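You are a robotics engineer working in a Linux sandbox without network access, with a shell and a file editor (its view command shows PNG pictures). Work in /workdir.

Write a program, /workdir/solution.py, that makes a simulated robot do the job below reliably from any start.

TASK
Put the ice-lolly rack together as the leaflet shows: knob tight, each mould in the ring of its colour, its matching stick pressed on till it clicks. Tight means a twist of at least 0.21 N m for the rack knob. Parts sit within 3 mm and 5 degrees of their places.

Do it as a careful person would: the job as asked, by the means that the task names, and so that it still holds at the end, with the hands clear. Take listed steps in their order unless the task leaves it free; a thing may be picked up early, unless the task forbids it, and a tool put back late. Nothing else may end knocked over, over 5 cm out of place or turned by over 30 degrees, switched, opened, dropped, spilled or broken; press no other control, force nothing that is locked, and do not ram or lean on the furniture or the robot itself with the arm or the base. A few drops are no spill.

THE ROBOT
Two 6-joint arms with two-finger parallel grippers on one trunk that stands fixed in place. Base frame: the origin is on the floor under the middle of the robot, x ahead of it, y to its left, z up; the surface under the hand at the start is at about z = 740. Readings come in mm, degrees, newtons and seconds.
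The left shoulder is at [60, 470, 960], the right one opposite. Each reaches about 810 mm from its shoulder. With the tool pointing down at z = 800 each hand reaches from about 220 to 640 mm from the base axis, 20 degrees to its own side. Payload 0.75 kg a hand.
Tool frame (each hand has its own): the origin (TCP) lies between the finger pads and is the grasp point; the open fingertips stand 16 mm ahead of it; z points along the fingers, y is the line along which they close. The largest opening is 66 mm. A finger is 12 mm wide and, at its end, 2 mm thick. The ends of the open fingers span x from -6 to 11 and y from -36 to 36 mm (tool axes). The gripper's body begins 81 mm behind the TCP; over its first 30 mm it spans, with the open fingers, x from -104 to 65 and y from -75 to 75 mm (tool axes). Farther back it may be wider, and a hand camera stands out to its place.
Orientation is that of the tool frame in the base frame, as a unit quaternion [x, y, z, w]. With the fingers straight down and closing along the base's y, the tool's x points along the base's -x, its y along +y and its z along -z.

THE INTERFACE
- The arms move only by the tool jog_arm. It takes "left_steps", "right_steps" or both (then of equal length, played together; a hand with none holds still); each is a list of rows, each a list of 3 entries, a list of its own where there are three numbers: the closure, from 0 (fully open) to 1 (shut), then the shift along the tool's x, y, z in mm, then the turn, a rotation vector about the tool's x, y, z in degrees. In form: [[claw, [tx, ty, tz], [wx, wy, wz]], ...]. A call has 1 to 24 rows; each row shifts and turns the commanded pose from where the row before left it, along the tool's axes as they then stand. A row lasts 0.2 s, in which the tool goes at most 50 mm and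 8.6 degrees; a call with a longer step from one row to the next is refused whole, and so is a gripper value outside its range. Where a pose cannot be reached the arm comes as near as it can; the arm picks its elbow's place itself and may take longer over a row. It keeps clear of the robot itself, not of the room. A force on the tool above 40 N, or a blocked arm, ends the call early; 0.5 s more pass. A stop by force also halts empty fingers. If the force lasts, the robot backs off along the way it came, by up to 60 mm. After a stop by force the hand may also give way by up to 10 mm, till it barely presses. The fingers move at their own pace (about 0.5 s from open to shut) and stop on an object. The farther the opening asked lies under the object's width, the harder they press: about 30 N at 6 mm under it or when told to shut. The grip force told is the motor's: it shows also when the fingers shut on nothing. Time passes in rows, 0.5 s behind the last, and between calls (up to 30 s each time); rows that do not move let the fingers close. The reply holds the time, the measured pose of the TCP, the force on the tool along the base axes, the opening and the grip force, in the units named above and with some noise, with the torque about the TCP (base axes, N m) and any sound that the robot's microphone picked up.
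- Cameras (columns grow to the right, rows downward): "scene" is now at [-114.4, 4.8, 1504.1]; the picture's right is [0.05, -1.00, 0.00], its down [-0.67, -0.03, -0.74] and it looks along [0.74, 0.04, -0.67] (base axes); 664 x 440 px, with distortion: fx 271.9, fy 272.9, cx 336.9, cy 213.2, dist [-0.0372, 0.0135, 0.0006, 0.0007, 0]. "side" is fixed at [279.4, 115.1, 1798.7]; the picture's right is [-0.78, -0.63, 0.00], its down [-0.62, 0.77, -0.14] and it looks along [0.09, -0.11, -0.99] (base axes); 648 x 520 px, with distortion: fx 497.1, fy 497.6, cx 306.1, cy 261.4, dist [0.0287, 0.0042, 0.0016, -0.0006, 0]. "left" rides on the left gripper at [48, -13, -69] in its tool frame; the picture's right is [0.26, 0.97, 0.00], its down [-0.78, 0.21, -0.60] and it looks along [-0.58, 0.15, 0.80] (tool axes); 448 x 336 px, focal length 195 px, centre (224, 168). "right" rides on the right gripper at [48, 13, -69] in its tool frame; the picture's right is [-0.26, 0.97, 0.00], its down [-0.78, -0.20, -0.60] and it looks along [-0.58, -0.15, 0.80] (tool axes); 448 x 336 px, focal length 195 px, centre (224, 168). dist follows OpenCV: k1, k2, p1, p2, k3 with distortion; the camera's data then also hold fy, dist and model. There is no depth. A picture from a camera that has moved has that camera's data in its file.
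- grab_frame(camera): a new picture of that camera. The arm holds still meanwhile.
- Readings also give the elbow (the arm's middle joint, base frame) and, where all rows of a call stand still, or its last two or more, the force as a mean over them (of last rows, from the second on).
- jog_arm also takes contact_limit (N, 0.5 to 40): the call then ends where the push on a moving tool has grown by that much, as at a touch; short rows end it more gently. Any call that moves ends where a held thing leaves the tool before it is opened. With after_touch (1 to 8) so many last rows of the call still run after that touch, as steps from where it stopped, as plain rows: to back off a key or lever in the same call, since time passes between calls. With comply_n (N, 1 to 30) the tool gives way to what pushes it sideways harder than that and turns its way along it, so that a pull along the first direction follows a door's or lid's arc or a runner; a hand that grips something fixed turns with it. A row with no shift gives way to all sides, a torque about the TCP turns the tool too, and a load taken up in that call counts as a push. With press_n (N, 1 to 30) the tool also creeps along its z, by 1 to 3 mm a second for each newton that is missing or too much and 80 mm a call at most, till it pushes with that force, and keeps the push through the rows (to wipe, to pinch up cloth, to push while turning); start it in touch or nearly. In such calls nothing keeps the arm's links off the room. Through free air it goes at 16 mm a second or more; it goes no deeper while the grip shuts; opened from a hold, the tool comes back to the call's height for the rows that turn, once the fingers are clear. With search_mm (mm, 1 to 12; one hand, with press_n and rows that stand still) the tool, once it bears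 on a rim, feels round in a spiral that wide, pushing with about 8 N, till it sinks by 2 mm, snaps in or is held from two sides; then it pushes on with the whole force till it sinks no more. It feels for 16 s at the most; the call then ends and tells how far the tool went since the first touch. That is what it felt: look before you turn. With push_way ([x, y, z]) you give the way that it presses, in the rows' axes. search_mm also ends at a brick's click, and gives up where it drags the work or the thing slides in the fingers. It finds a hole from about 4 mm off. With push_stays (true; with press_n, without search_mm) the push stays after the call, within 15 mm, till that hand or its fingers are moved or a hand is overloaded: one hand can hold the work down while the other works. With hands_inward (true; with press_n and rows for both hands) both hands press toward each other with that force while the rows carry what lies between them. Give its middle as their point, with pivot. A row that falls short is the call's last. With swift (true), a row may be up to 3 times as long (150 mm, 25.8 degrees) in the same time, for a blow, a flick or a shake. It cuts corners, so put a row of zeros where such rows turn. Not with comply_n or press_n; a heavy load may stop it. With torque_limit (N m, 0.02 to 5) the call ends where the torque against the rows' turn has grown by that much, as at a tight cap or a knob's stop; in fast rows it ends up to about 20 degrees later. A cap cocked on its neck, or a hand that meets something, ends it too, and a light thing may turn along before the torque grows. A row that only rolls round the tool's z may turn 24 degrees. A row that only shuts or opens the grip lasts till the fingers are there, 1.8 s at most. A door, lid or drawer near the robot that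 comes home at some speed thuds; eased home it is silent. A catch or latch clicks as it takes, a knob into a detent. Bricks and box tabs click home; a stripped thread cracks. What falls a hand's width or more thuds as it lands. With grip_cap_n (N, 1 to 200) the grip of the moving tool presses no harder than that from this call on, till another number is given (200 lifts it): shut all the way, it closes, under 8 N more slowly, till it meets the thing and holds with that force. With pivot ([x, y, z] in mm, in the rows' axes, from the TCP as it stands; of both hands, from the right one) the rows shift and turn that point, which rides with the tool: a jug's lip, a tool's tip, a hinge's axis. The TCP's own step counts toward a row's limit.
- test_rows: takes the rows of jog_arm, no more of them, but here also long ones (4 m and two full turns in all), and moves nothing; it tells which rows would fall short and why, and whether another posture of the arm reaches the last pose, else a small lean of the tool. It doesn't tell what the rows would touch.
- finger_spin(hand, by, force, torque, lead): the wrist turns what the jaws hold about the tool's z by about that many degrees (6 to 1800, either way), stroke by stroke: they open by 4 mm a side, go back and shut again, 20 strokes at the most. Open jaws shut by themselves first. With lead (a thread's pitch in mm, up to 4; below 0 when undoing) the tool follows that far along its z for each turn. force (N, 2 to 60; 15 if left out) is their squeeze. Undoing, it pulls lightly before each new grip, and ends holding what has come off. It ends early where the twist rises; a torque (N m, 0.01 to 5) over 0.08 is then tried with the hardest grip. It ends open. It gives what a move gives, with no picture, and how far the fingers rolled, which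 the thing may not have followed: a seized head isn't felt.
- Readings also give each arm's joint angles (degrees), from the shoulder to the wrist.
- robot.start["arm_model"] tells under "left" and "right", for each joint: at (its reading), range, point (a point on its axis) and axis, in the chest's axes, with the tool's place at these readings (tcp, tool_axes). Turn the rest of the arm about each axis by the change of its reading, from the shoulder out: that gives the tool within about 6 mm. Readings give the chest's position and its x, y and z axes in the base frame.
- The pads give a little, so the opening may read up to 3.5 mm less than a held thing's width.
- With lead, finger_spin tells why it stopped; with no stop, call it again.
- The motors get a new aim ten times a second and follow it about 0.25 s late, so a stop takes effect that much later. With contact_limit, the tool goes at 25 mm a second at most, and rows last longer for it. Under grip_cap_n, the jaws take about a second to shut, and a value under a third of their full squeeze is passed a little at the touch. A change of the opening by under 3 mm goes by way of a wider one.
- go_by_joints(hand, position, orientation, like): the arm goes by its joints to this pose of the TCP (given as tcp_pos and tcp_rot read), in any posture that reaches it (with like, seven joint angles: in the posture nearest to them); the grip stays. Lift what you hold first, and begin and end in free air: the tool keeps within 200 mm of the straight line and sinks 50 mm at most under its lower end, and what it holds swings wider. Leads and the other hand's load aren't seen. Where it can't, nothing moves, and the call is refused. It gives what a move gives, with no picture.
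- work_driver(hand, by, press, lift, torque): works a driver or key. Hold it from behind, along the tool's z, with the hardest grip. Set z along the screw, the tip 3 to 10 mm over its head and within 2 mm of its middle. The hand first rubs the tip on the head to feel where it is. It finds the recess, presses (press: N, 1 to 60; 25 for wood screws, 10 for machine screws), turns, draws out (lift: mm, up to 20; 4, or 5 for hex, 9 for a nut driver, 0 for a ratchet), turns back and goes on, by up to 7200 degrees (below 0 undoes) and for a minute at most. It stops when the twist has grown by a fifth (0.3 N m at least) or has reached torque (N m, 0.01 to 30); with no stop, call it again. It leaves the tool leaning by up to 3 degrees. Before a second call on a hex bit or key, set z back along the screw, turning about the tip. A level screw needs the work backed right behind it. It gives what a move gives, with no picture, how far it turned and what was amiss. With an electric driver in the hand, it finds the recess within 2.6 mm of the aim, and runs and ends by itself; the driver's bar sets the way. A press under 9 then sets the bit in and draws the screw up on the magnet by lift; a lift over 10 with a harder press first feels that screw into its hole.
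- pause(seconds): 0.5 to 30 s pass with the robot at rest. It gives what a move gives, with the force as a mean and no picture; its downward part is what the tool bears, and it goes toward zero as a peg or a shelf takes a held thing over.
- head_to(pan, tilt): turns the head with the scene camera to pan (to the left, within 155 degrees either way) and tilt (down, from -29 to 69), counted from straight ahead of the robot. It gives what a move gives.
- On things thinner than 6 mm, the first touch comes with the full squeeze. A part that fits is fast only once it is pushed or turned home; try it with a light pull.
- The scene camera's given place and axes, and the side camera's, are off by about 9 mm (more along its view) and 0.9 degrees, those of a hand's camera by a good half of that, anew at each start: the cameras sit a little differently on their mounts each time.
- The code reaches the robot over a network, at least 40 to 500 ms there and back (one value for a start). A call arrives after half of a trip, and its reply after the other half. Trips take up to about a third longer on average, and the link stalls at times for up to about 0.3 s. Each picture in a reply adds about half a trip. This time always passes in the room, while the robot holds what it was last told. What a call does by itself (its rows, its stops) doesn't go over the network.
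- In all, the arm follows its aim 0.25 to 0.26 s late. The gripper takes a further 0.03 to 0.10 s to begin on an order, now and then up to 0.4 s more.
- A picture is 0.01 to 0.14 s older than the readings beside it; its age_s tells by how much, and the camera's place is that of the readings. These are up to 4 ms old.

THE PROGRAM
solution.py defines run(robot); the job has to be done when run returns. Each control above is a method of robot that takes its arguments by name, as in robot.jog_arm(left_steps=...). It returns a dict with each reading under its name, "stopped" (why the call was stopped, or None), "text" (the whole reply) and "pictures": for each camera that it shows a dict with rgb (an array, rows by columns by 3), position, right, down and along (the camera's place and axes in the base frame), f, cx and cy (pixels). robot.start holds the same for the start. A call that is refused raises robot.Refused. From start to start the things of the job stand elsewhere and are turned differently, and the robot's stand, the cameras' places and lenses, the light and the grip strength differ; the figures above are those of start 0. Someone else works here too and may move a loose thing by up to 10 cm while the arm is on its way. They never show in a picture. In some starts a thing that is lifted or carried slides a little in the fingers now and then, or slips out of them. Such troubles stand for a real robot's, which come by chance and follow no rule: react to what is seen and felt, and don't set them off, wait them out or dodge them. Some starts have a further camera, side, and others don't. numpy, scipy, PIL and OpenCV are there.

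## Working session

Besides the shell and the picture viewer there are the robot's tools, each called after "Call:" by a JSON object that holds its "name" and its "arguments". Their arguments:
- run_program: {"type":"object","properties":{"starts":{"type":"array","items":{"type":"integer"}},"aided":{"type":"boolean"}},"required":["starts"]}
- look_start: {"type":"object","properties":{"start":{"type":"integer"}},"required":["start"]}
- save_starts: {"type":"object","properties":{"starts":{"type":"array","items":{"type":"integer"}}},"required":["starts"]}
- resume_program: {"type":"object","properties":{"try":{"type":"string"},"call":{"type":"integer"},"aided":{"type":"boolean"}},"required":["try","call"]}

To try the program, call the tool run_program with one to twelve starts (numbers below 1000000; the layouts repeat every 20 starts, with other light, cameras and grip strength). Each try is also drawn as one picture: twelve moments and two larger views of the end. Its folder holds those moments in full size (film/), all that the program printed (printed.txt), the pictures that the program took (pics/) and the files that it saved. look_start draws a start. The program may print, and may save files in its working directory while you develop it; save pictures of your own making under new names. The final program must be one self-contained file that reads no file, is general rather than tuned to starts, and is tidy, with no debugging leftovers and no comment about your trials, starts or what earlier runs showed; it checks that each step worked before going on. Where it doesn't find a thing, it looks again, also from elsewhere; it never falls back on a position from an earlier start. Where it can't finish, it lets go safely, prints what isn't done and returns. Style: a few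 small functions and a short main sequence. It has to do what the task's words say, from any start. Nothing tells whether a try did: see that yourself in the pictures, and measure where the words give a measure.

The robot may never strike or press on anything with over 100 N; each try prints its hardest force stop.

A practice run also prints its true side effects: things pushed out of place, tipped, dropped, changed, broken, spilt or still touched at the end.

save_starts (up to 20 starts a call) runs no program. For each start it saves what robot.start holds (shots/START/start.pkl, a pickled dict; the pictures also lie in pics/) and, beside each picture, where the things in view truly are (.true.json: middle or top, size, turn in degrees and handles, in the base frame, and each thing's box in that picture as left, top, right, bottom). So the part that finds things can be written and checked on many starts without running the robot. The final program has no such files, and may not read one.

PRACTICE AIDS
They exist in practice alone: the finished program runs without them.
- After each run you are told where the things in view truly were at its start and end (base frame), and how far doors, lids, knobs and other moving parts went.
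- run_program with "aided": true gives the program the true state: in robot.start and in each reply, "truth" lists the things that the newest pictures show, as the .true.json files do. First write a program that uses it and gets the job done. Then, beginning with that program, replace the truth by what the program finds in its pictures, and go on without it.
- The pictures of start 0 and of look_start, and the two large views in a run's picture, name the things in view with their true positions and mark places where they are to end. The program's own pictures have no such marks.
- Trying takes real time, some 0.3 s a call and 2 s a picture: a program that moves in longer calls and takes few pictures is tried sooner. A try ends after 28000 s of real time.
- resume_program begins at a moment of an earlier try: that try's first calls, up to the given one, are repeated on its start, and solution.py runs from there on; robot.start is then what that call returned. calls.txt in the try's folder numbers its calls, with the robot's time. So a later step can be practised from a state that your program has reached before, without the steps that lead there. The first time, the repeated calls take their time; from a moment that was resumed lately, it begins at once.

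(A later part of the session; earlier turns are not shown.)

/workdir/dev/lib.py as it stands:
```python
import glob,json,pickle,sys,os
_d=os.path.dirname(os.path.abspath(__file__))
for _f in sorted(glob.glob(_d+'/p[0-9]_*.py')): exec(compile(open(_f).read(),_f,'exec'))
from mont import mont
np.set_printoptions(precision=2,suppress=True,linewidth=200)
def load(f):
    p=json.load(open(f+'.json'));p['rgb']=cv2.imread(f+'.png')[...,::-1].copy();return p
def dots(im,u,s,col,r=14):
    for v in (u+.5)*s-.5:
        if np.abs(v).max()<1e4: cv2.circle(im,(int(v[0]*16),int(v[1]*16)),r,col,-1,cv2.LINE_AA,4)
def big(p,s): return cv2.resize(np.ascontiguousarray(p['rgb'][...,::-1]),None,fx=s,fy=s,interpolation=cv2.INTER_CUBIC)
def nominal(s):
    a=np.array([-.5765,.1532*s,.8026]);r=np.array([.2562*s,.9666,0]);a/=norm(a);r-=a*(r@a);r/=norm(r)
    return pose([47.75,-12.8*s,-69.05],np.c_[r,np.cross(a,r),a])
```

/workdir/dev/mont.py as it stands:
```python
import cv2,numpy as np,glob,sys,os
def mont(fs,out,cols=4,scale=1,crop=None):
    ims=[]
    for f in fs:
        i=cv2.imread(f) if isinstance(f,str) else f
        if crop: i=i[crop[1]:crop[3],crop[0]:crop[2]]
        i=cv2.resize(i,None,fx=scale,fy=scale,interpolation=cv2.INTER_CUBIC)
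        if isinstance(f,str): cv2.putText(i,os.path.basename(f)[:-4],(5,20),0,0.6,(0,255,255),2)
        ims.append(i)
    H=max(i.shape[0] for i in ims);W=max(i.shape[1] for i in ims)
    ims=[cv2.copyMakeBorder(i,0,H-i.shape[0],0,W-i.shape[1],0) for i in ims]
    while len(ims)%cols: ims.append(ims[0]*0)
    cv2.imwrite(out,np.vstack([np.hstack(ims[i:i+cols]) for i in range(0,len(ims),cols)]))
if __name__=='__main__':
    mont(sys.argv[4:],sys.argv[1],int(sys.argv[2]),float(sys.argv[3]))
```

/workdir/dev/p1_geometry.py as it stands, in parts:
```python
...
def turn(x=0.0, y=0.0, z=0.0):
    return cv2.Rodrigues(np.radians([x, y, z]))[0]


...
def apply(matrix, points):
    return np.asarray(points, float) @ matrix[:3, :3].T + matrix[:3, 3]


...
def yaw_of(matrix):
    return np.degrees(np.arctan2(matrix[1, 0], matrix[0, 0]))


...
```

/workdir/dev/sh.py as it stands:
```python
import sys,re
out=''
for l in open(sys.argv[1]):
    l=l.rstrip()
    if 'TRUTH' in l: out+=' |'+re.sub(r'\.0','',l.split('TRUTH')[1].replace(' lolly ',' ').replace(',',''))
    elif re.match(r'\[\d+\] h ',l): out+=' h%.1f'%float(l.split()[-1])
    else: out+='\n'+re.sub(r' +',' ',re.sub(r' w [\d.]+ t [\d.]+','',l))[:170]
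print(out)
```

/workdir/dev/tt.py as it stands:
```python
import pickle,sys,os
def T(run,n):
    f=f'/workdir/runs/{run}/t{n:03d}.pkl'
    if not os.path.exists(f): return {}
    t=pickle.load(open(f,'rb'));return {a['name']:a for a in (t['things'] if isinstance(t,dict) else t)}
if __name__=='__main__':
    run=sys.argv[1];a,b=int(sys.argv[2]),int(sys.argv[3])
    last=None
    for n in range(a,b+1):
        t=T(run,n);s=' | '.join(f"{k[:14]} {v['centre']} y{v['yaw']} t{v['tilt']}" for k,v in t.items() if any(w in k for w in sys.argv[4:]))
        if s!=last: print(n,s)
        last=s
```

```bash
cd /workdir/dev; python3 sh.py ../runs/019_start1/log.txt | cut -c1-220; awk '/STEP fit_mould green/,/STEP fit_mould blue/' ../runs/014_start1/log.txt | cut -c1-210 | head -50
```

```text
[568] twist
[569] r move [351.6 47.9 860.7] push3 err [0.6 2.2 1.5] [ 0.3 -0.2 -0.5] F [5.7, 13.8, 15.3] | green mould [350 44 793] -169 1 | green stick [348 45 833] 174 1 h6.5
[570] r move [351.9 47.7 860.7] push3 err [0.7 2.1 1.2] [ 0.3 -0. -0.4] F [5.7, 12.1, 14.2] | green mould [350 45 793] -165 0 | green stick [348 45 833] -180 1 h6.2
[571] r move [351.5 48.1 860.7] push3 err [0.6 1.4 1.1] [ 0.4 -0.1 0.6] F [-7.8, -15.9, 6.0] | green mould [349 44 793] -179 0 | green stick [348 44 833] 161 1 h6.1
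[572] r move [351.3 48.3 860.7] push3 err [1.2 1.2 1.3] [ 0.3 -0. 0.4] F [-5.8, -16.2, 5.8] | green mould [349 44 793] 172 1 | green stick [348 44 833] 151 0 h6.3
[573] r move [351.2 48.5 860.7] push3 err [1.5 1.2 1.4] [ 0.4 -0.1 0.4] F [-5.6, -16.7, 6.2] | green mould [350 44 793] 162 1 | green stick [348 44 833] 141 0 h6.4
[574] r move [351.5 48.1 860.7] push3 err [0.6 1.5 0.7] [ 0.3 -0.2 -0.3] F [6.1, 15.4, 14.5] | green mould [349 44 793] 173 0 | green stick [348 44 833] 159 1 h5.7
[574] rock about cap
[575] r move [351.5 45.6 860.6] push3 err [1.4 0.9 0.6] [-0.2 -0.3 0.5] F [4.2, 12.2, 15.2] | green mould [349 44 793] 173 0 | green stick [348 43 833] 161 3 h5.5
[576] r move [353.2 46.3 860.7] push3 err [2.4 0.1 1.2] [ 0.4 -0.6 0.3] F [-8.0, -14.9, 5.6] | green mould [349 44 793] 173 3 | green stick [350 42 833] 160 3 h6.1
[577] r move [353.9 48.1 860.8] push3 err [ 2.1 -0.2 1.4] [ 0.6 -0.3 0.1] F [-5.7, -15.6, 4.4] | green mould [349 44 793] 173 3 | green stick [350 43 834] 159 3 h6.3
[578] r move [353.2 49.8 860.8] push3 err [-0.5 0.8 1.1] [0.6 0.1 0.1] F [-9.5, -17.4, 5.9] | green mould [348 44 793] 173 2 | green stick [348 45 833] 159 1 h5.9
[579] r move [351.5 50.5 860.7] push3 err [-1.6 1.5 1.1] [0.4 0.4 0.1] F [0.3, -0.7, 9.6] | green mould [348 44 793] 173 2 | green stick [346 45 833] 159 3 h5.9
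[580] r move [349.7 49.8 860.6] push3 err [ 0.6 0.8 -1.6] [-0.3 0.1 0.5] F [7.0, 16.1, 11.9] | green mould [349 44 793] 173 3 | green stick [349 45 831] 159 9 h3.2
[581] r move [351.5 48.1 858.7] push3 err [ 0.4 0.2 -3.1] [-0.3 -0. -0.2] F [6.9, 15.1, 12.6] | green mould [349 44 793] 172 0 | green stick [349 44 828] 158 6 h-0.1
[582] ! jog_arm {} ['heard: snap'] [350.8, 44.6, 856.3] F [4.7, 9.2, 22.0] T [-0.92, 0.07, -0.3] w 11.8 q6 29.3 t 743.2
[582] r move [351.5 48.1 855.7] push6 err [ 0.5 0.2 -0.4] [-0.1 -0. 0.1] F [4.7, 9.2, 22.0] | green mould [349 44 793] 173 1 | green stick [349 44 827] 159 3 h-0.5
[582] END
[337] === STEP fit_mould green
[338] l move [341.9 -21.  930. ]  err [ 1.1 -0.3  3.5] [-0.3 -0.   0.1] F [0.7, 0.3, -7.7] w 51.7 t 454.1
[340] fit green mould 0.77 d[-25.5  13.4   0.6] at[423.3 160.7 830. ][ 0.   0.  57.3];
[341] l move [423.3 160.7 887.5]  err [-0.9 -0.3  1.1] [-0.  -0.2 -0.2] F [2.5, 0.1, 5.5] w 51.7 t 457.6
[342] fit green mould 0.64 d[-0.7 -0.3  0.1] at[422.9 160.7 830. ][ 0.   0.  57.3];
[343] l move [422.9 160.7 852.5]  err [0.4 0.5 0.8] [0.3 0.2 0. ] F [1.4, -2.6, 5.9] w 51.7 t 459.4
[344] fit green mould 0.71 d[-0.5  0.2 -0.8] at[422.7 160.8 830. ][-0.   0.  57.3];
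[345] l move [422.7 160.8 831.5]  err [ 1.  -0.5  0.7] [-0.2 -0.1 -0. ] F [2.1, -3.3, 5.7] w 51.7 t 461.1
[346] l move [422.7 160.8 817.5]  err [ 1.4 -0.8  0.7] [-0.3 -0.1  0.1] F [2.0, -1.5, 5.4] w 51.7 t 462.3
[347] l grip 0 32.6 33.5 [424.4 160.5 817.9]
[348] l move [424.4 160.5 842.9]  err [1.5 0.4 1.7] [ 0.1 -0.1  0.2] F [-0.1, 1.2, -8.7] w 32.6 t 464.7
[349] fit green mould* 0.84 d[ 1.   0.7 -0.3] at[ -2.9   0.2 -11.5][-19.4   1.4 -53.9];
[350] l move [425.7 161.1 920. ]  err [-0.3  0.6  0.8] [-0.1 -0.   0.1] F [-0.5, 0.5, -8.2] w 32.6 t 467.1
[351] l move [344.1  42.2 917.3]  err [ 0.6  0.8 -0.9] [-0.  -0.   0.2] F [-7.2, 13.4, -1.9] w 32.6 t 469.6
[352] l move [344.1  42.2 887.3]  err [ 0.6 -0.  -1.1] [ 0.   0.2 -0. ] F [1.9, -2.3, 5.2] w 32.6 t 470.9
[353] fit green mould* 0.60 d[ 0.1  0.  -0. ] at[ -3.    0.3 -11.5][-19.    1.3 -54. ]; plate 0.71 d[ 1.1 -0.3  0.6] at[301.4 -23.2 795.1][-0.   0.   0.2];
[354] l move [344.   42.2 880.3]  err [ 1.7 -1.3  2.2] [-0.5 -0.2  0.1] F [0.2, -0.4, 5.1] w 32.6 t 472.4
[355] l move [344.   42.2 874.3]  err [ 0.7  0.9 -1.2] [-0.1 -0.   0.1] F [2.5, -2.3, 5.6] w 32.6 t 473.5
[356] fit green mould* 0.66 d[ 0.2 -0.  -0.1] at[ -3.1   0.4 -11.3][-18.7   1.1 -54.1]; plate 0.73 d[0.1 0.1 0. ] at[301.4 -23.2 795.1][-0.   0.   0.2];
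[357] l move [343.7  42.3 868.4]  err [ 0.8  0.9 -0.4] [ 0.1 -0.2 -0. ] F [-7.5, 12.3, 2.7] w 32.6 t 474.8
[358] l move [343.7  42.3 862.4]  err [-0.3  0.9 -0.4] [ 0.   0.1 -0.1] F [0.8, -3.1, 4.5] w 32.6 t 475.8
[359] l move [343.7  42.3 856.4]  err [-0.2  0.4  0.2] [-0.   0.3  0.2] F [-2.6, 4.9, 2.2] w 32.6 t 476.8
[360] l move [343.7  42.3 823.9]  err [ 1.  -0.5  2.1] [-0.4 -0.1  0.1] F [3.0, -4.8, 5.2] w 32.6 t 479.2
[361] fit green mould* 0.52 d[-0.  0.  0.] at[ -3.1   0.4 -11.4][-18.9   1.2 -54.1]; plate 0.62 d[-0.   0.3 -0.7] at[301.4 -23.1 795.1][-0.   0.   0.2];
[362] l move [344.3  42.1 826.8]  err [ 0.5 -0.2 -0.4] [-0.1 -0.   0. ] F [1.5, -4.9, -3.6] w 32.6 t 480.2
[363] l grip 52.0 51.5 0.1 [344.7  42.  826.4]
[364] l move [344.7  42.  871.4]  err [ 0.7 -1.1  3.1] [-0.2  0.1  0.3] F [-1.2, 0.4, -8.2] w 51.5 t 482.6
[365] fit plate 0.91 d[ 0.4 -0.2  0.7] at[301.3 -23.1 795.1][-0.   0.   0.2];
[365] fit green mould 0.72 d[-0.4  0.5 -0.3] at[342.8  43.5 833.8][-1.7  0.5 57.3];
[365] UPRIGHT True green mould [-0.4  0.5 -0.3]
[365] TRUTH green lolly mould [348.0, 44.0, 793.0] -177.0 0
[365] TRUTH green lolly mould [348.0, 44.0, 793.0] -177.0 0
[365] TRUTH green lolly stick [480.0, -220.0, 807.0] 165.0 0
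[365] === STEP fit_mould yellow
[366] l move [344.8  41.2 930. ]  err [0.8 1.  3.1] [-0.3  0.1  0.6] F [-0.4, 1.3, -8.2] w 51.5 t 485.6
[368] fit yellow mould 0.88 d[-21.1  17.7   0.7] at[490.8 162.  830. ][ 0.   0.  57.3];
[369] l move [490.8 162.  887.5]  err [-0.5 -0.1 -1.2] [0.3 0.3 0. ] F [2.9, -1.6, 5.6] w 51.5 t 489.3
[370] fit yellow mould 0.74 d[-0.2 -0.4 -0.6] at[491.3 161.8 830. ][ 0.   0.  57.3];
[371] l move [491.3 161.8 852.5]  err [-1.4  0.4  0.4] [-0.1  0.1 -0.1] F [2.7, -3.0, 5.0] w 51.5 t 491.1
[372] fit yellow mould 0.69 d[-0.1  0.1 -0.7] at[491.6 161.8 830. ][ 0.   0.  57.3];
[373] l move [491.6 161.8 831.5]  err [-0.5  1.8 -0.5] [0.1 0.1 0.2] F [3.3, -1.5, 5.3] w 51.5 t 492.7
[374] l move [491.6 161.8 817.5]  err [-1.   1.1 -0.4] [0.2 0.4 0.2] F [-7.1, 4.3, 4.5] w 51.5 t 493.8
[375] l grip 0 32.8 33.2 [490.9 162.6 816.9]
[376] l move [490.9 162.6 841.9]  err [1.2 0.4 2.8] [-0.1 -0.4  0.1] F [-1.0, 1.0, -9.2] w 32.8 t 496.2
[377] fit yellow mould* 0.77 d[ 0.3 -0.1 -1.1] at[ -5.3  -0.  -11. ][-18.9   0.4 -54.1];
[378] l move [491.7 163.4 920. ]  err [-0.   1.7  3.1] [ 0.  -0.4  0.3] F [0.0, 0.4, -8.1] w 32.8 t 498.7
[379] l move [258.4 -88.1 917.1]  err [ 1.4  1.  -1.8] [ 0.1 -0.1  0.3] F [-6.0, 22.1, -2.3] w 32.8 t 502.8
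[380] l move [258.4 -88.1 887.1]  err [ 0.4 -0.8 -1.1] [ 0.2  0.3 -0.1] F [1.0, -4.4, 4.5] w 32.8 t 504.2
[381] fit yellow mould* 0.77 d[ 0.  -0.  -0.1] at[ -5.3  -0.  -10.9][-18.9   0.5 -54.1]; plate 0.56 d[-0.8  0.4  0.4] at[301.4 -22.9 795.1][-0.   0.  -0.1];
[382] l move [258.2 -87.7 880.1]  err [ 1.2  1.3 -3.6] [ 0.3  0.1 -0.3] F [5.1, -18.0, 0.1] w 32.8 t 505.4
```

```bash
cd /workdir/dev; for s in 1 2 3 4 5 7; do echo start $s; awk '/STEP tighten_knob/,/STEP read_rings/' ../runs/014_start$s/log.txt | python3 -c "
import sys,re
o=[]
for l in sys.stdin:
    if ' twist ' in l and '!' not in l: o.append(l.split()[2])
    elif 'l grip 0' in l: o.append('G(%s)'%l.split()[5])
    elif '! jog_arm' in l and 'torque_limit' in l:
        m=re.search(r\"\['(.*?)'\]\",l); o.append('S' if m else 's')
    elif 'TROUBLE' in l: o.append(l.strip())
    elif 'TRUTH rack knob' in l: o.append(l.strip()[-32:])
print(' '.join(o))"; done; awk '/STEP tighten_knob/,/STEP read_rings/' ../runs/014_start3/log.txt | tail -32 | cut -c1-230; ls ../runs/014_start3 | grep -v -E '^[rcto][0-9]|^ck'
```

```text
start 1
s 0.06 G(33.5) s 0.05 G(33.4) s 0.04 G(32.7) s 0.07 G(33.1) s 0.04 G(32.7) s 0.03 G(32.9) s 0.03 G(32.9) s 0.01 G(32.7) s -0.02 G(33.3) S 0.18 0.27 0.25 0.2 0.38 0.42 ob [308.0, -25.0, 814.0] 153.0 0
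start 2
s 0.09 G(23.9) s 0.04 G(24.2) s -0.04 G(25.1) s 0.05 G(23.9) s 0.0 G(23.9) s 0.02 G(24.0) s 0.01 G(24.1) s 0.03 G(23.6) s 0.01 G(23.3) S 0.26 0.36 0.42 ob [294.0, -29.0, 814.0] 157.0 0
start 3
s 0.02 G(29.9) s 0.13 G(30.2) s 0.09 G(29.4) s 0.12 G(29.9) s 0.04 G(30.0) s 0.12 G(29.8) s 0.05 G(30.0) s 0.07 G(30.1) s 0.03 G(29.5) S 0.34 0.42 ob [313.0, -21.0, 814.0] 159.0 0
start 4
s 0.07 G(33.2) s 0.08 G(33.2) s 0.11 G(33.1) s 0.09 G(33.0) s 0.03 G(32.7) s 0.12 G(33.3) s 0.07 G(33.1) s 0.11 G(33.1) s 0.1 G(33.2) S 0.3 0.46 0.58 ob [301.0, -17.0, 814.0] 111.0 0
start 5
s -0.02 G(33.3) s 0.04 G(32.7) s 0.08 G(33.1) s -0.03 G(32.6) s 0.04 G(32.7) s 0.01 G(32.8) s 0.07 G(32.8) s 0.01 G(33.9) s -0.0 G(33.3) S 0.28 0.25 0.27 0.39 0.39 ob [297.0, -30.0, 814.0] 156.0 0
start 7
s 0.04 G(26.5) s 0.06 G(26.0) s 0.11 G(25.9) s 0.05 G(26.0) s 0.11 G(25.6) s 0.09 G(25.6) s 0.09 G(26.1) s 0.13 G(26.8) s 0.04 G(25.8) S 0.2 0.27 0.4 0.21 0.33 0.44 0.27 G(26.1) S 0.23 0.31 0.34 0.26 0.37 0.45 ob [322.0, -16.0, 814.0] 160.0 0
[190] l move [307.6 -22.9 829.9] push8 err [ 0.1 -0.1 -0.1] [-0.  0. -0.] F [0.3, 1.2, 17.5] w 26.3 t 291.0
[191] ! jog_arm {'torque_limit': 0.12} [] [311.6, -27.6, 828.2] F [2.6, -3.6, 16.1] T [0.17, 0.25, 0.07] w 26.3 q6 -109.9 t 301.2
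[191] twist 0.07 F [2.6, -3.6, 16.1] -109.9
[192] l move [309.  -21.8 828.8]  err [-0.1  0.1  0.1] [-0.2 -0.1  0. ] F [9.9, -21.3, 1.7] w 26.3 t 302.1
[193] l grip 44 44.5 0.0 [307.4 -20.9 826.8]
[194] l move [307.4 -20.9 840.8]  err [-0.6  0.3  0. ] [-0.2 -0.   0.1] F [0.3, -2.2, -7.3] w 44.5 t 304.3
[196] fit plate 0.94 d[ 0.6 -0.1 -0.2] at[307.5 -22.5 795. ][ 0.  -0.  -6.2];
[197] l move [307.5 -22.5 838. ]  err [1.2 1.2 0.8] [-0.1  0.   0.1] F [-4.7, 11.7, 2.5] w 44.5 t 309.3
[198] l move [307.5 -22.5 831. ]  err [ 0.8 -1.9  1.5] [-0.6 -0.2 -0.1] F [2.5, -3.1, 4.8] w 44.5 t 310.3
[199] l grip 0 26.3 30.1 [307.5 -24.6 832. ]
[200] l move [307.5 -24.6 832. ] push8 err [ 0.1 -0.  -0.1] [ 0.1  0.1 -0. ] F [-7.5, 13.5, 14.1] w 26.3 t 312.7
[201] ! jog_arm {'torque_limit': 0.12} [] [313.6, -28.0, 830.0] F [2.8, -4.8, 17.8] T [0.57, 0.12, 0.05] w 26.3 q6 -110.0 t 321.7
[201] twist 0.03 F [2.8, -4.8, 17.8] -110.1
[202] l move [310.7 -22.5 830.7]  err [-0.2  0.1  0.2] [ 0. -0.  0.] F [6.0, -11.5, -1.4] w 26.3 t 322.5
[203] l grip 44 44.2 0.0 [310.  -22.  829.4]
[204] l move [310.  -22.  843.4]  err [-0.2 -0.3  2. ] [-0.2 -0.   0.1] F [0.2, 0.4, -7.6] w 44.2 t 324.8
[206] fit plate 0.91 d[ 0.7 -0.2  0.1] at[307.8 -23.  795. ][ 0.  -0.  -6.3];
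[207] l move [307.8 -23.  838. ]  err [-0.7  1.3 -1.4] [ 0.1 -0.1  0. ] F [1.8, -4.3, 4.3] w 44.2 t 329.9
[208] l move [307.8 -23.  831. ]  err [-2.7  0.3 -1.4] [ 0.1  0.5 -0.4] F [-8.6, 16.7, 2.1] w 44.2 t 331.0
[209] l grip 0 26.3 29.5 [306.7 -23.2 829.4]
[210] l move [306.7 -23.2 829.4] push8 err [ 0.  -0.  -0.2] [ 0. -0.  0.] F [-2.4, 4.7, 16.4] w 26.3 t 332.8
[211] ! jog_arm {'torque_limit': 0.12} ['stopped in row 7 (left hand): the torque grew by the amount asked; the commanded pose is now the measured one'] [309.4, -27.9, 828.4] F [-0.2, -0.8, 0.0] T [-0.21, -0.17, -0.24] w 26.3 q6 7
[212] l move [306.1 -22.6 829.1] push14 err [ 0.1 -0.  -0.3] [-0.3 -0.1  0.8] F [1.9, -2.0, 28.8] w 26.3 t 336.2
[213] twist 0.34 F [-3.8, 4.8, 28.7] 75.1
[214] twist 0.42 F [-3.7, 7.0, 26.2] 68.6
[215] l move [306.2 -22.3 828.6]  err [-0.2  0.   0.2] [ 0.1  0.  -0.1] F [-9.3, 15.5, -3.3] w 26.3 t 341.7
[216] l grip 52.0 52.1 0.1 [306.5 -22.1 828.9]
[217] l move [306.5 -22.1 873.9]  err [-0.3  0.1 -3.3] [0.2 0.  0.9] F [-1.3, 0.1, -6.9] w 52.1 t 344.5
[217] TRUTH lolly stand [313.0, -21.0, 774.0] -96.0 0
[217] TRUTH lolly rack plate [313.0, -21.0, 792.0] -96.0 0
[217] TRUTH rack knob [313.0, -21.0, 814.0] 159.0 0
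[217] === STEP read_rings
calls.txt
dyn.pkl
film
film.png
log.txt
pics
printed.txt
rec.pkl
solution.py
```

```bash
cd /workdir/dev; cat > k5.py <<'E'
from lib import *
from tt import T
recs=[]
for d in sorted(glob.glob('../runs/014_*'))+sorted(glob.glob('../runs/013_*')):
    try: R=pickle.load(open(d+'/rec.pkl','rb'))
    except: continue
    for r in R:
        names=[p[0] for p in r['parts']]
        if names==['plate','stand'] and r['parts'][0][2]:
            S,P=[p[4] for p in r['parts']];W=inv(P)@S;s=apply(W,(0,0,-2.5))
            t=T(d[8:],r['n']);a=t['lolly rack plate'];b=t['lolly stand']
            td=turn(z=-(b['yaw']+90))@(np.array(a['centre'])-b['centre'])+(0,0,22)
            print(d[8:],r['n'],s,'true',td,'d',td-s,'yaw',round(yaw_of(W),1),a['yaw']-b['yaw'],'tilt',W[:2,2]*57.3,a['tilt'],np.round(r['shares'],2))
E
python3 k5.py | cut -c1-170
```

```text
014_start1 48 [ -0.98   0.56 124.23] true [  1.   0. 123.] d [ 1.98 -0.56 -1.23] yaw 0.0 0.0 tilt [ 0.09 -0.37] 1 [0.89 0.42]
014_start1 50 [-0.91  0.3  76.01] true [ 1.  0. 75.] d [ 1.91 -0.3  -1.01] yaw -0.1 0.0 tilt [ 0.1  -0.32] 1 [0.9  0.39]
014_start1 53 [-0.1   0.09 61.46] true [ 1. -1. 61.] d [ 1.1  -1.09 -0.46] yaw -0.3 0.0 tilt [ 0.3  -0.23] 0 [0.89 0.39]
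014_start1 56 [ 1.61 -2.71 58.36] true [ 3. -3. 59.] d [ 1.39 -0.29  0.64] yaw 0.1 0.0 tilt [-1.54  1.  ] 2 [0.88 0.41]
014_start1 58 [ 1.3   0.8  74.71] true [ 2.  0. 74.] d [ 0.7  -0.8  -0.71] yaw 0.3 0.0 tilt [-0.28 -0.02] 0 [0.91 0.35]
014_start1 61 [ 1.16  0.47 61.95] true [ 2.  0. 63.] d [ 0.84 -0.47  1.05] yaw 0.2 0.0 tilt [-0.08  0.02] 0 [0.89 0.42]
014_start1 64 [ 1.06 -0.43 55.62] true [ 2. -1. 59.] d [ 0.94 -0.57  3.38] yaw 0.3 0.0 tilt [-1.07  0.9 ] 3 [0.55 0.4 ]
014_start1 66 [-0.1  -1.09 75.93] true [ 1. -2. 77.] d [ 1.1  -0.91  1.07] yaw 0.1 0.0 tilt [-2.52  0.09] 3 [0.89 0.38]
014_start1 69 [ 0.39 -0.38 63.44] true [ 1. -1. 65.] d [ 0.61 -0.62  1.56] yaw 0.0 0.0 tilt [-0.14  0.08] 0 [0.9  0.49]
014_start1 74 [-0.43  0.23 39.02] true [ 1. -1. 41.] d [ 1.43 -1.23  1.98] yaw -0.0 0.0 tilt [-2.07 -0.34] 2 [0.88 0.22]
014_start1 102 [ -0.77   1.98 123.55] true [  0.   2. 122.] d [ 0.77  0.02 -1.55] yaw 0.2 0.0 tilt [-0.04 -0.23] 0 [0.88 0.43]
014_start1 104 [-0.5   1.82 74.75] true [ 1.  2. 73.] d [ 1.5   0.18 -1.75] yaw 0.0 0.0 tilt [ 0.08 -0.14] 0 [0.88 0.36]
014_start1 107 [ 0.09 -0.35 62.98] true [ 1.  0. 61.] d [ 0.91  0.35 -1.98] yaw -0.2 0.0 tilt [-0.03  0.37] 0 [0.9  0.38]
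014_start1 112 [-1.07  0.4  41.86] true [ 0.  1. 41.] d [ 1.07  0.6  -0.86] yaw 0.1 0.0 tilt [-0.17  0.01] 0 [0.88 0.22]
014_start2 48 [ -0.05   1.02 123.82] true [ -0.09   1.   123.  ] d [-0.04 -0.03 -0.82] yaw 0.1 0.0 tilt [0.28 0.05] 0 [0.86 0.36]
014_start2 50 [-0.69 -1.57 76.79] true [ 0.09 -1.   75.  ] d [ 0.78  0.58 -1.79] yaw -0.3 0.0 tilt [-0.26  0.09] 0 [0.87 0.39]
014_start2 53 [ 0.08 -0.72 63.44] true [ 1.08 -0.91 62.  ] d [ 1.   -0.19 -1.44] yaw 0.2 0.0 tilt [-0.05  0.45] 0 [0.88 0.39]
014_start2 57 [-0.55 -1.16 49.4 ] true [ 0.09 -1.   52.  ] d [0.64 0.17 2.6 ] yaw -0.2 0.0 tilt [-1.12  0.21] 5 [0.5 0.4]
014_start2 59 [-0.89 -0.1  73.67] true [ 0.  0. 76.] d [0.89 0.1  2.33] yaw -0.1 0.0 tilt [-0.49 -0.23] 4 [0.5  0.44]
014_start2 62 [ 0.2  -2.04 65.39] true [ 1.17 -1.91 67.  ] d [0.98 0.13 1.61] yaw 0.1 0.0 tilt [-0.58  0.21] 4 [0.49 0.46]
014_start2 66 [-0.55 -1.04 50.2 ] true [ 0.09 -1.   52.  ] d [0.64 0.04 1.8 ] yaw -0.1 0.0 tilt [-0.94  0.08] 4 [0.49 0.41]
014_start2 68 [ 0.75 -0.19 77.75] true [ 1.08 -0.91 77.  ] d [ 0.34 -0.72 -0.75] yaw 0.1 0.0 tilt [-3.36 -0.32] 4 [0.9  0.46]
014_start2 71 [ 0.63 -0.61 64.76] true [ 1.08 -0.91 64.  ] d [ 0.45 -0.3  -0.76] yaw 0.0 0.0 tilt [-0.15  0.12] 0 [0.89 0.42]
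014_start2 76 [-0.5   0.21 41.89] true [ 0.  0. 42.] d [ 0.5  -0.21  0.11] yaw 0.1 0.0 tilt [-2.98  0.17] 3 [0.74 0.3 ]
014_start3 47 [  0.44   0.93 124.94] true [  0.99   0.12 126.  ] d [ 0.56 -0.81  1.06] yaw 0.3 1.0 tilt [-0.06 -0.19] 0 [0.88 0.42]
014_start3 49 [ 0.68  0.38 73.56] true [ 1.99  0.24 74.  ] d [ 1.3  -0.13  0.44] yaw 0.1 1.0 tilt [-0.32  0.16] 0 [0.88 0.47]
014_start3 52 [ 0.42 -0.09 61.59] true [ 1.11 -0.87 62.  ] d [ 0.69 -0.78  0.41] yaw -0.0 0.0 tilt [-0.06  0.03] 0 [0.86 0.45]
014_start3 55 [ 0.62 -0.45 56.39] true [ 1.11 -0.87 58.  ] d [ 0.49 -0.42  1.61] yaw 0.3 1.0 tilt [-2.65  0.9 ] 3 [0.77 0.41]
014_start3 57 [-2.4   1.67 73.36] true [-1.24  1.86 74.  ] d [1.16 0.19 0.64] yaw 0.3 1.0 tilt [-0.52  0.46] 1 [0.91 0.38]
014_start3 60 [-0.81  0.28 63.  ] true [ 0.  0. 64.] d [ 0.81 -0.28  1.  ] yaw -0.0 0.0 tilt [0.09 0.13] 0 [0.92 0.42]
014_start3 64 [ 0.44  0.31 50.36] true [ 0.99  0.12 52.  ] d [ 0.56 -0.19  1.64] yaw 0.1 1.0 tilt [-2.63 -0.25] 3 [0.9  0.47]
014_start3 66 [ 0.74 -0.59 73.65] true [ 2.11 -0.75 74.  ] d [ 1.37 -0.15  0.35] yaw -0.1 0.0 tilt [-0.2   0.07] 0 [0.92 0.46]
014_start3 69 [ 0.72 -0.48 63.31] true [ 2.11 -0.75 63.  ] d [ 1.38 -0.27 -0.31] yaw 0.0 0.0 tilt [-0.11  0.16] 0 [0.92 0.52]
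014_start3 74 [ 0.28  0.16 40.77] true [ 0.99  0.12 41.  ] d [ 0.72 -0.04  0.23] yaw -0.0 0.0 tilt [-0.48  0.07] 0 [0.9  0.47]
014_start4 48 [ -0.16   1.08 126.25] true [  1.     0.09 125.  ] d [ 1.15 -0.99 -1.25] yaw 0.1 1.0 tilt [-0.21  0.17] 0 [0.76 0.51]
014_start4 50 [-0.89 -0.74 75.15] true [ 0.17 -1.99 74.  ] d [ 1.07 -1.26 -1.15] yaw -0.1 0.0 tilt [0.07 0.27] 0 [0.86 0.31]
014_start4 53 [-0.66 -0.62 63.05] true [ 0.09 -1.   62.  ] d [ 0.75 -0.37 -1.05] yaw -0.3 0.0 tilt [-0.1   0.23] 0 [0.83 0.39]
014_start4 58 [-0.52 -0.09 41.51] true [ 1.08 -0.91 41.  ] d [ 1.6  -0.82 -0.51] yaw -0.1 0.0 tilt [-1.66  0.29] 2 [0.84 0.35]
014_start5 62 [ -0.13  -0.21 123.47] true [  0.98  -1.02 124.  ] d [ 1.11 -0.81  0.53] yaw -0.1 0.0 tilt [-0.01  0.06] 1 [0.88 0.36]
014_start5 64 [-0.33  0.13 74.31] true [ 1.   -0.02 75.  ] d [ 1.33 -0.14  0.69] yaw -0.2 0.0 tilt [ 0.13 -0.05] 1 [0.88 0.35]
014_start5 67 [ 0.35 -0.66 63.61] true [ 0.98 -1.02 64.  ] d [ 0.64 -0.36  0.39] yaw -0.2 0.0 tilt [-0.09  0.44] 1 [0.89 0.28]
014_start5 70 [ 0.8  -1.57 57.63] true [ 1.96 -2.03 59.  ] d [ 1.17 -0.47  1.37] yaw -0.3 0.0 tilt [-2.18  0.64] 2 [0.87 0.3 ]
014_start5 72 [-0.16  0.79 74.63] true [ 1.02  0.98 75.  ] d [1.18 0.19 0.37] yaw -0.1 0.0 tilt [-0.16  0.25] 1 [0.83 0.31]
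014_start5 75 [-0.37 -0.12 63.07] true [ 0.98 -1.02 64.  ] d [ 1.35 -0.9   0.93] yaw -0.0 0.0 tilt [0.11 0.22] 1 [0.88 0.28]
014_start5 80 [ 0.01  0.   40.04] true [ 0.98 -1.02 41.  ] d [ 0.97 -1.02  0.96] yaw -0.0 0.0 tilt [-2.37 -0.52] 2 [0.84 0.26]
014_start7 47 [  0.1    0.39 124.25] true [  0.   0. 123.] d [-0.1  -0.39 -1.25] yaw 0.2 1.0 tilt [-0.04 -0.19] 1 [0.76 0.43]
014_start7 49 [-0.28  0.21 75.88] true [ 0.  0. 75.] d [ 0.28 -0.21 -0.88] yaw 0.2 1.0 tilt [ 0.03 -0.15] 1 [0.84 0.32]
014_start7 52 [-0.2  -0.18 60.87] true [ 0.02 -1.   60.  ] d [ 0.22 -0.82 -0.87] yaw 0.1 1.0 tilt [-0.08 -0.12] 0 [0.85 0.3 ]
014_start7 55 [-0.43 -1.38 55.86] true [ 1.02 -0.98 58.  ] d [1.45 0.4  2.14] yaw 0.0 1.0 tilt [-0.65  1.21] 5 [0.28 0.29]
014_start7 57 [-0.85  0.35 73.38] true [ 0.  0. 76.] d [ 0.85 -0.35  2.62] yaw -0.0 1.0 tilt [-0.12  0.23] 4 [0.31 0.31]
014_start7 60 [-0.62 -0.28 63.41] true [ 1.    0.02 65.  ] d [1.61 0.29 1.59] yaw 0.1 1.0 tilt [-0.97  0.32] 4 [0.41 0.33]
014_start7 64 [-0.44 -0.5  49.93] true [ 1.02 -0.98 53.  ] d [ 1.46 -0.48  3.07] yaw 0.4 1.0 tilt [-0.91  1.03] 6 [0.39 0.3 ]
014_start7 66 [-0.78  0.63 74.25] true [ 0.  0. 77.] d [ 0.78 -0.63  2.75] yaw 0.0 1.0 tilt [-0.31  0.  ] 5 [0.44 0.33]
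014_start7 69 [ 0.17  0.05 63.54] true [ 1.    0.02 66.  ] d [ 0.83 -0.03  2.46] yaw 0.0 1.0 tilt [-0.36  0.17] 4 [0.48 0.34]
014_start7 74 [-0.69 -0.1  40.48] true [ 0.  0. 42.] d [0.69 0.1  1.52] yaw -0.2 0.0 tilt [-0.79 -0.35] 4 [0.45 0.26]
013_start0 48 [  0.78  -0.11 125.73] true [  1.03  -0.96 128.  ] d [ 0.26 -0.85  2.27] yaw 0.1 0.0 tilt [ 0.28 -0.22] 0 [0.89 0.39]
013_start0 50 [-0.05 -4.17 80.91] true [ 1.17 -4.96 80.  ] d [ 1.23 -0.79 -0.91] yaw -0.2 0.0 tilt [-0.46  0.53] 0 [0.89 0.36]
013_start0 53 [-0.42 -1.13 61.7 ] true [ 1.07 -1.96 61.  ] d [ 1.49 -0.84 -0.7 ] yaw -0.1 0.0 tilt [-0.01  0.17] 0 [0.87 0.33]
013_start0 56 [-0.11 -1.37 55.26] true [ 1.07 -1.96 58.  ] d [ 1.18 -0.59  2.74] yaw 0.3 1.0 tilt [-0.1   1.11] 5 [0.41 0.3 ]
013_start0 58 [-0.67  0.02 73.5 ] true [ 1.    0.03 76.  ] d [1.67 0.02 2.5 ] yaw -0.2 1.0 tilt [-0.09  0.38] 4 [0.48 0.41]
013_start0 61 [-0.21 -1.37 62.49] true [ 1.07 -1.96 65.  ] d [ 1.28 -0.59  2.51] yaw -0.2 1.0 tilt [-0.12  0.37] 4 [0.48 0.34]
013_start0 66 [-1.09 -0.8  39.12] true [ 0.03 -1.   41.  ] d [ 1.12 -0.2   1.88] yaw -0.2 1.0 tilt [-0.2   0.49] 4 [0.48 0.18]
013_start10 47 [ -0.02  -0.36 124.27] true [  0.07  -1.   124.  ] d [ 0.09 -0.64 -0.27] yaw 0.1 0.0 tilt [ 0.12 -0.03] 0 [0.83 0.4 ]
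013_start10 49 [ 0.29 -2.2  78.29] true [ 1.21 -2.92 77.  ] d [ 0.92 -0.72 -1.29] yaw -0.2 0.0 tilt [0.01 0.14] 0 [0.83 0.38]
013_start10 52 [-0.01 -1.91 63.63] true [ 1.14 -1.93 62.  ] d [ 1.15 -0.01 -1.63] yaw -0.3 0.0 tilt [0.03 0.24] 0 [0.81 0.33]
013_start10 57 [-0.76 -0.23 38.68] true [ 0.  0. 43.] d [0.76 0.23 4.32] yaw -0.2 0.0 tilt [-0.21  0.12] 6 [0.22 0.29]
013_start10 59 [ 0.02  0.45 73.67] true [ 1.    0.07 72.  ] d [ 0.97 -0.38 -1.67] yaw -0.1 0.0 tilt [-0.04 -0.07] 0 [0.81 0.32]
013_start10 62 [-0.12  0.04 61.29] true [ 1.    0.07 60.  ] d [ 1.12  0.03 -1.29] yaw -0.1 0.0 tilt [ 0.11 -0.21] 0 [0.81 0.32]
013_start10 67 [-0.19 -0.62 41.75] true [ 1.07 -0.93 41.  ] d [ 1.26 -0.31 -0.75] yaw -0.1 0.0 tilt [-0.22  0.07] 0 [0.87 0.33]
013_start6 49 [  2.2    0.16 129.1 ] true [  3.    0.1 124. ] d [ 0.8  -0.05 -5.1 ] yaw 0.0 0.0 tilt [0.43 0.42] 4 [0.51 0.38]
013_start6 51 [ 0.98 -1.85 74.47] true [ 2.07 -1.93 72.  ] d [ 1.09 -0.08 -2.47] yaw -0.0 0.0 tilt [2.9  0.24] 4 [0.84 0.39]
013_start6 54 [ 1.04 -0.69 63.45] true [ 3.03 -0.89 62.  ] d [ 1.99 -0.2  -1.45] yaw 0.1 0.0 tilt [0.16 0.19] 1 [0.88 0.4 ]
013_start6 57 [ 1.94 -2.57 58.48] true [ 4.07 -1.86 59.  ] d [2.12 0.71 0.52] yaw 0.1 1.0 tilt [-2.09  1.16] 5 [0.41 0.41]
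013_start6 59 [ 0.33  0.59 76.79] true [ 1.96  1.07 75.  ] d [ 1.63  0.48 -1.79] yaw 0.2 1.0 tilt [-2.39  0.33] 2 [0.88 0.42]
013_start6 62 [-0.02  0.86 61.85] true [ 1.96  1.07 60.  ] d [ 1.98  0.21 -1.85] yaw -0.2 0.0 tilt [-0.26  0.11] 0 [0.9  0.34]
013_start6 67 [-0.38 -1.07 42.09] true [ 1.03 -0.96 41.  ] d [ 1.41  0.11 -1.09] yaw -0.2 0.0 tilt [-0.65  0.06] 0 [0.9  0.24]
```

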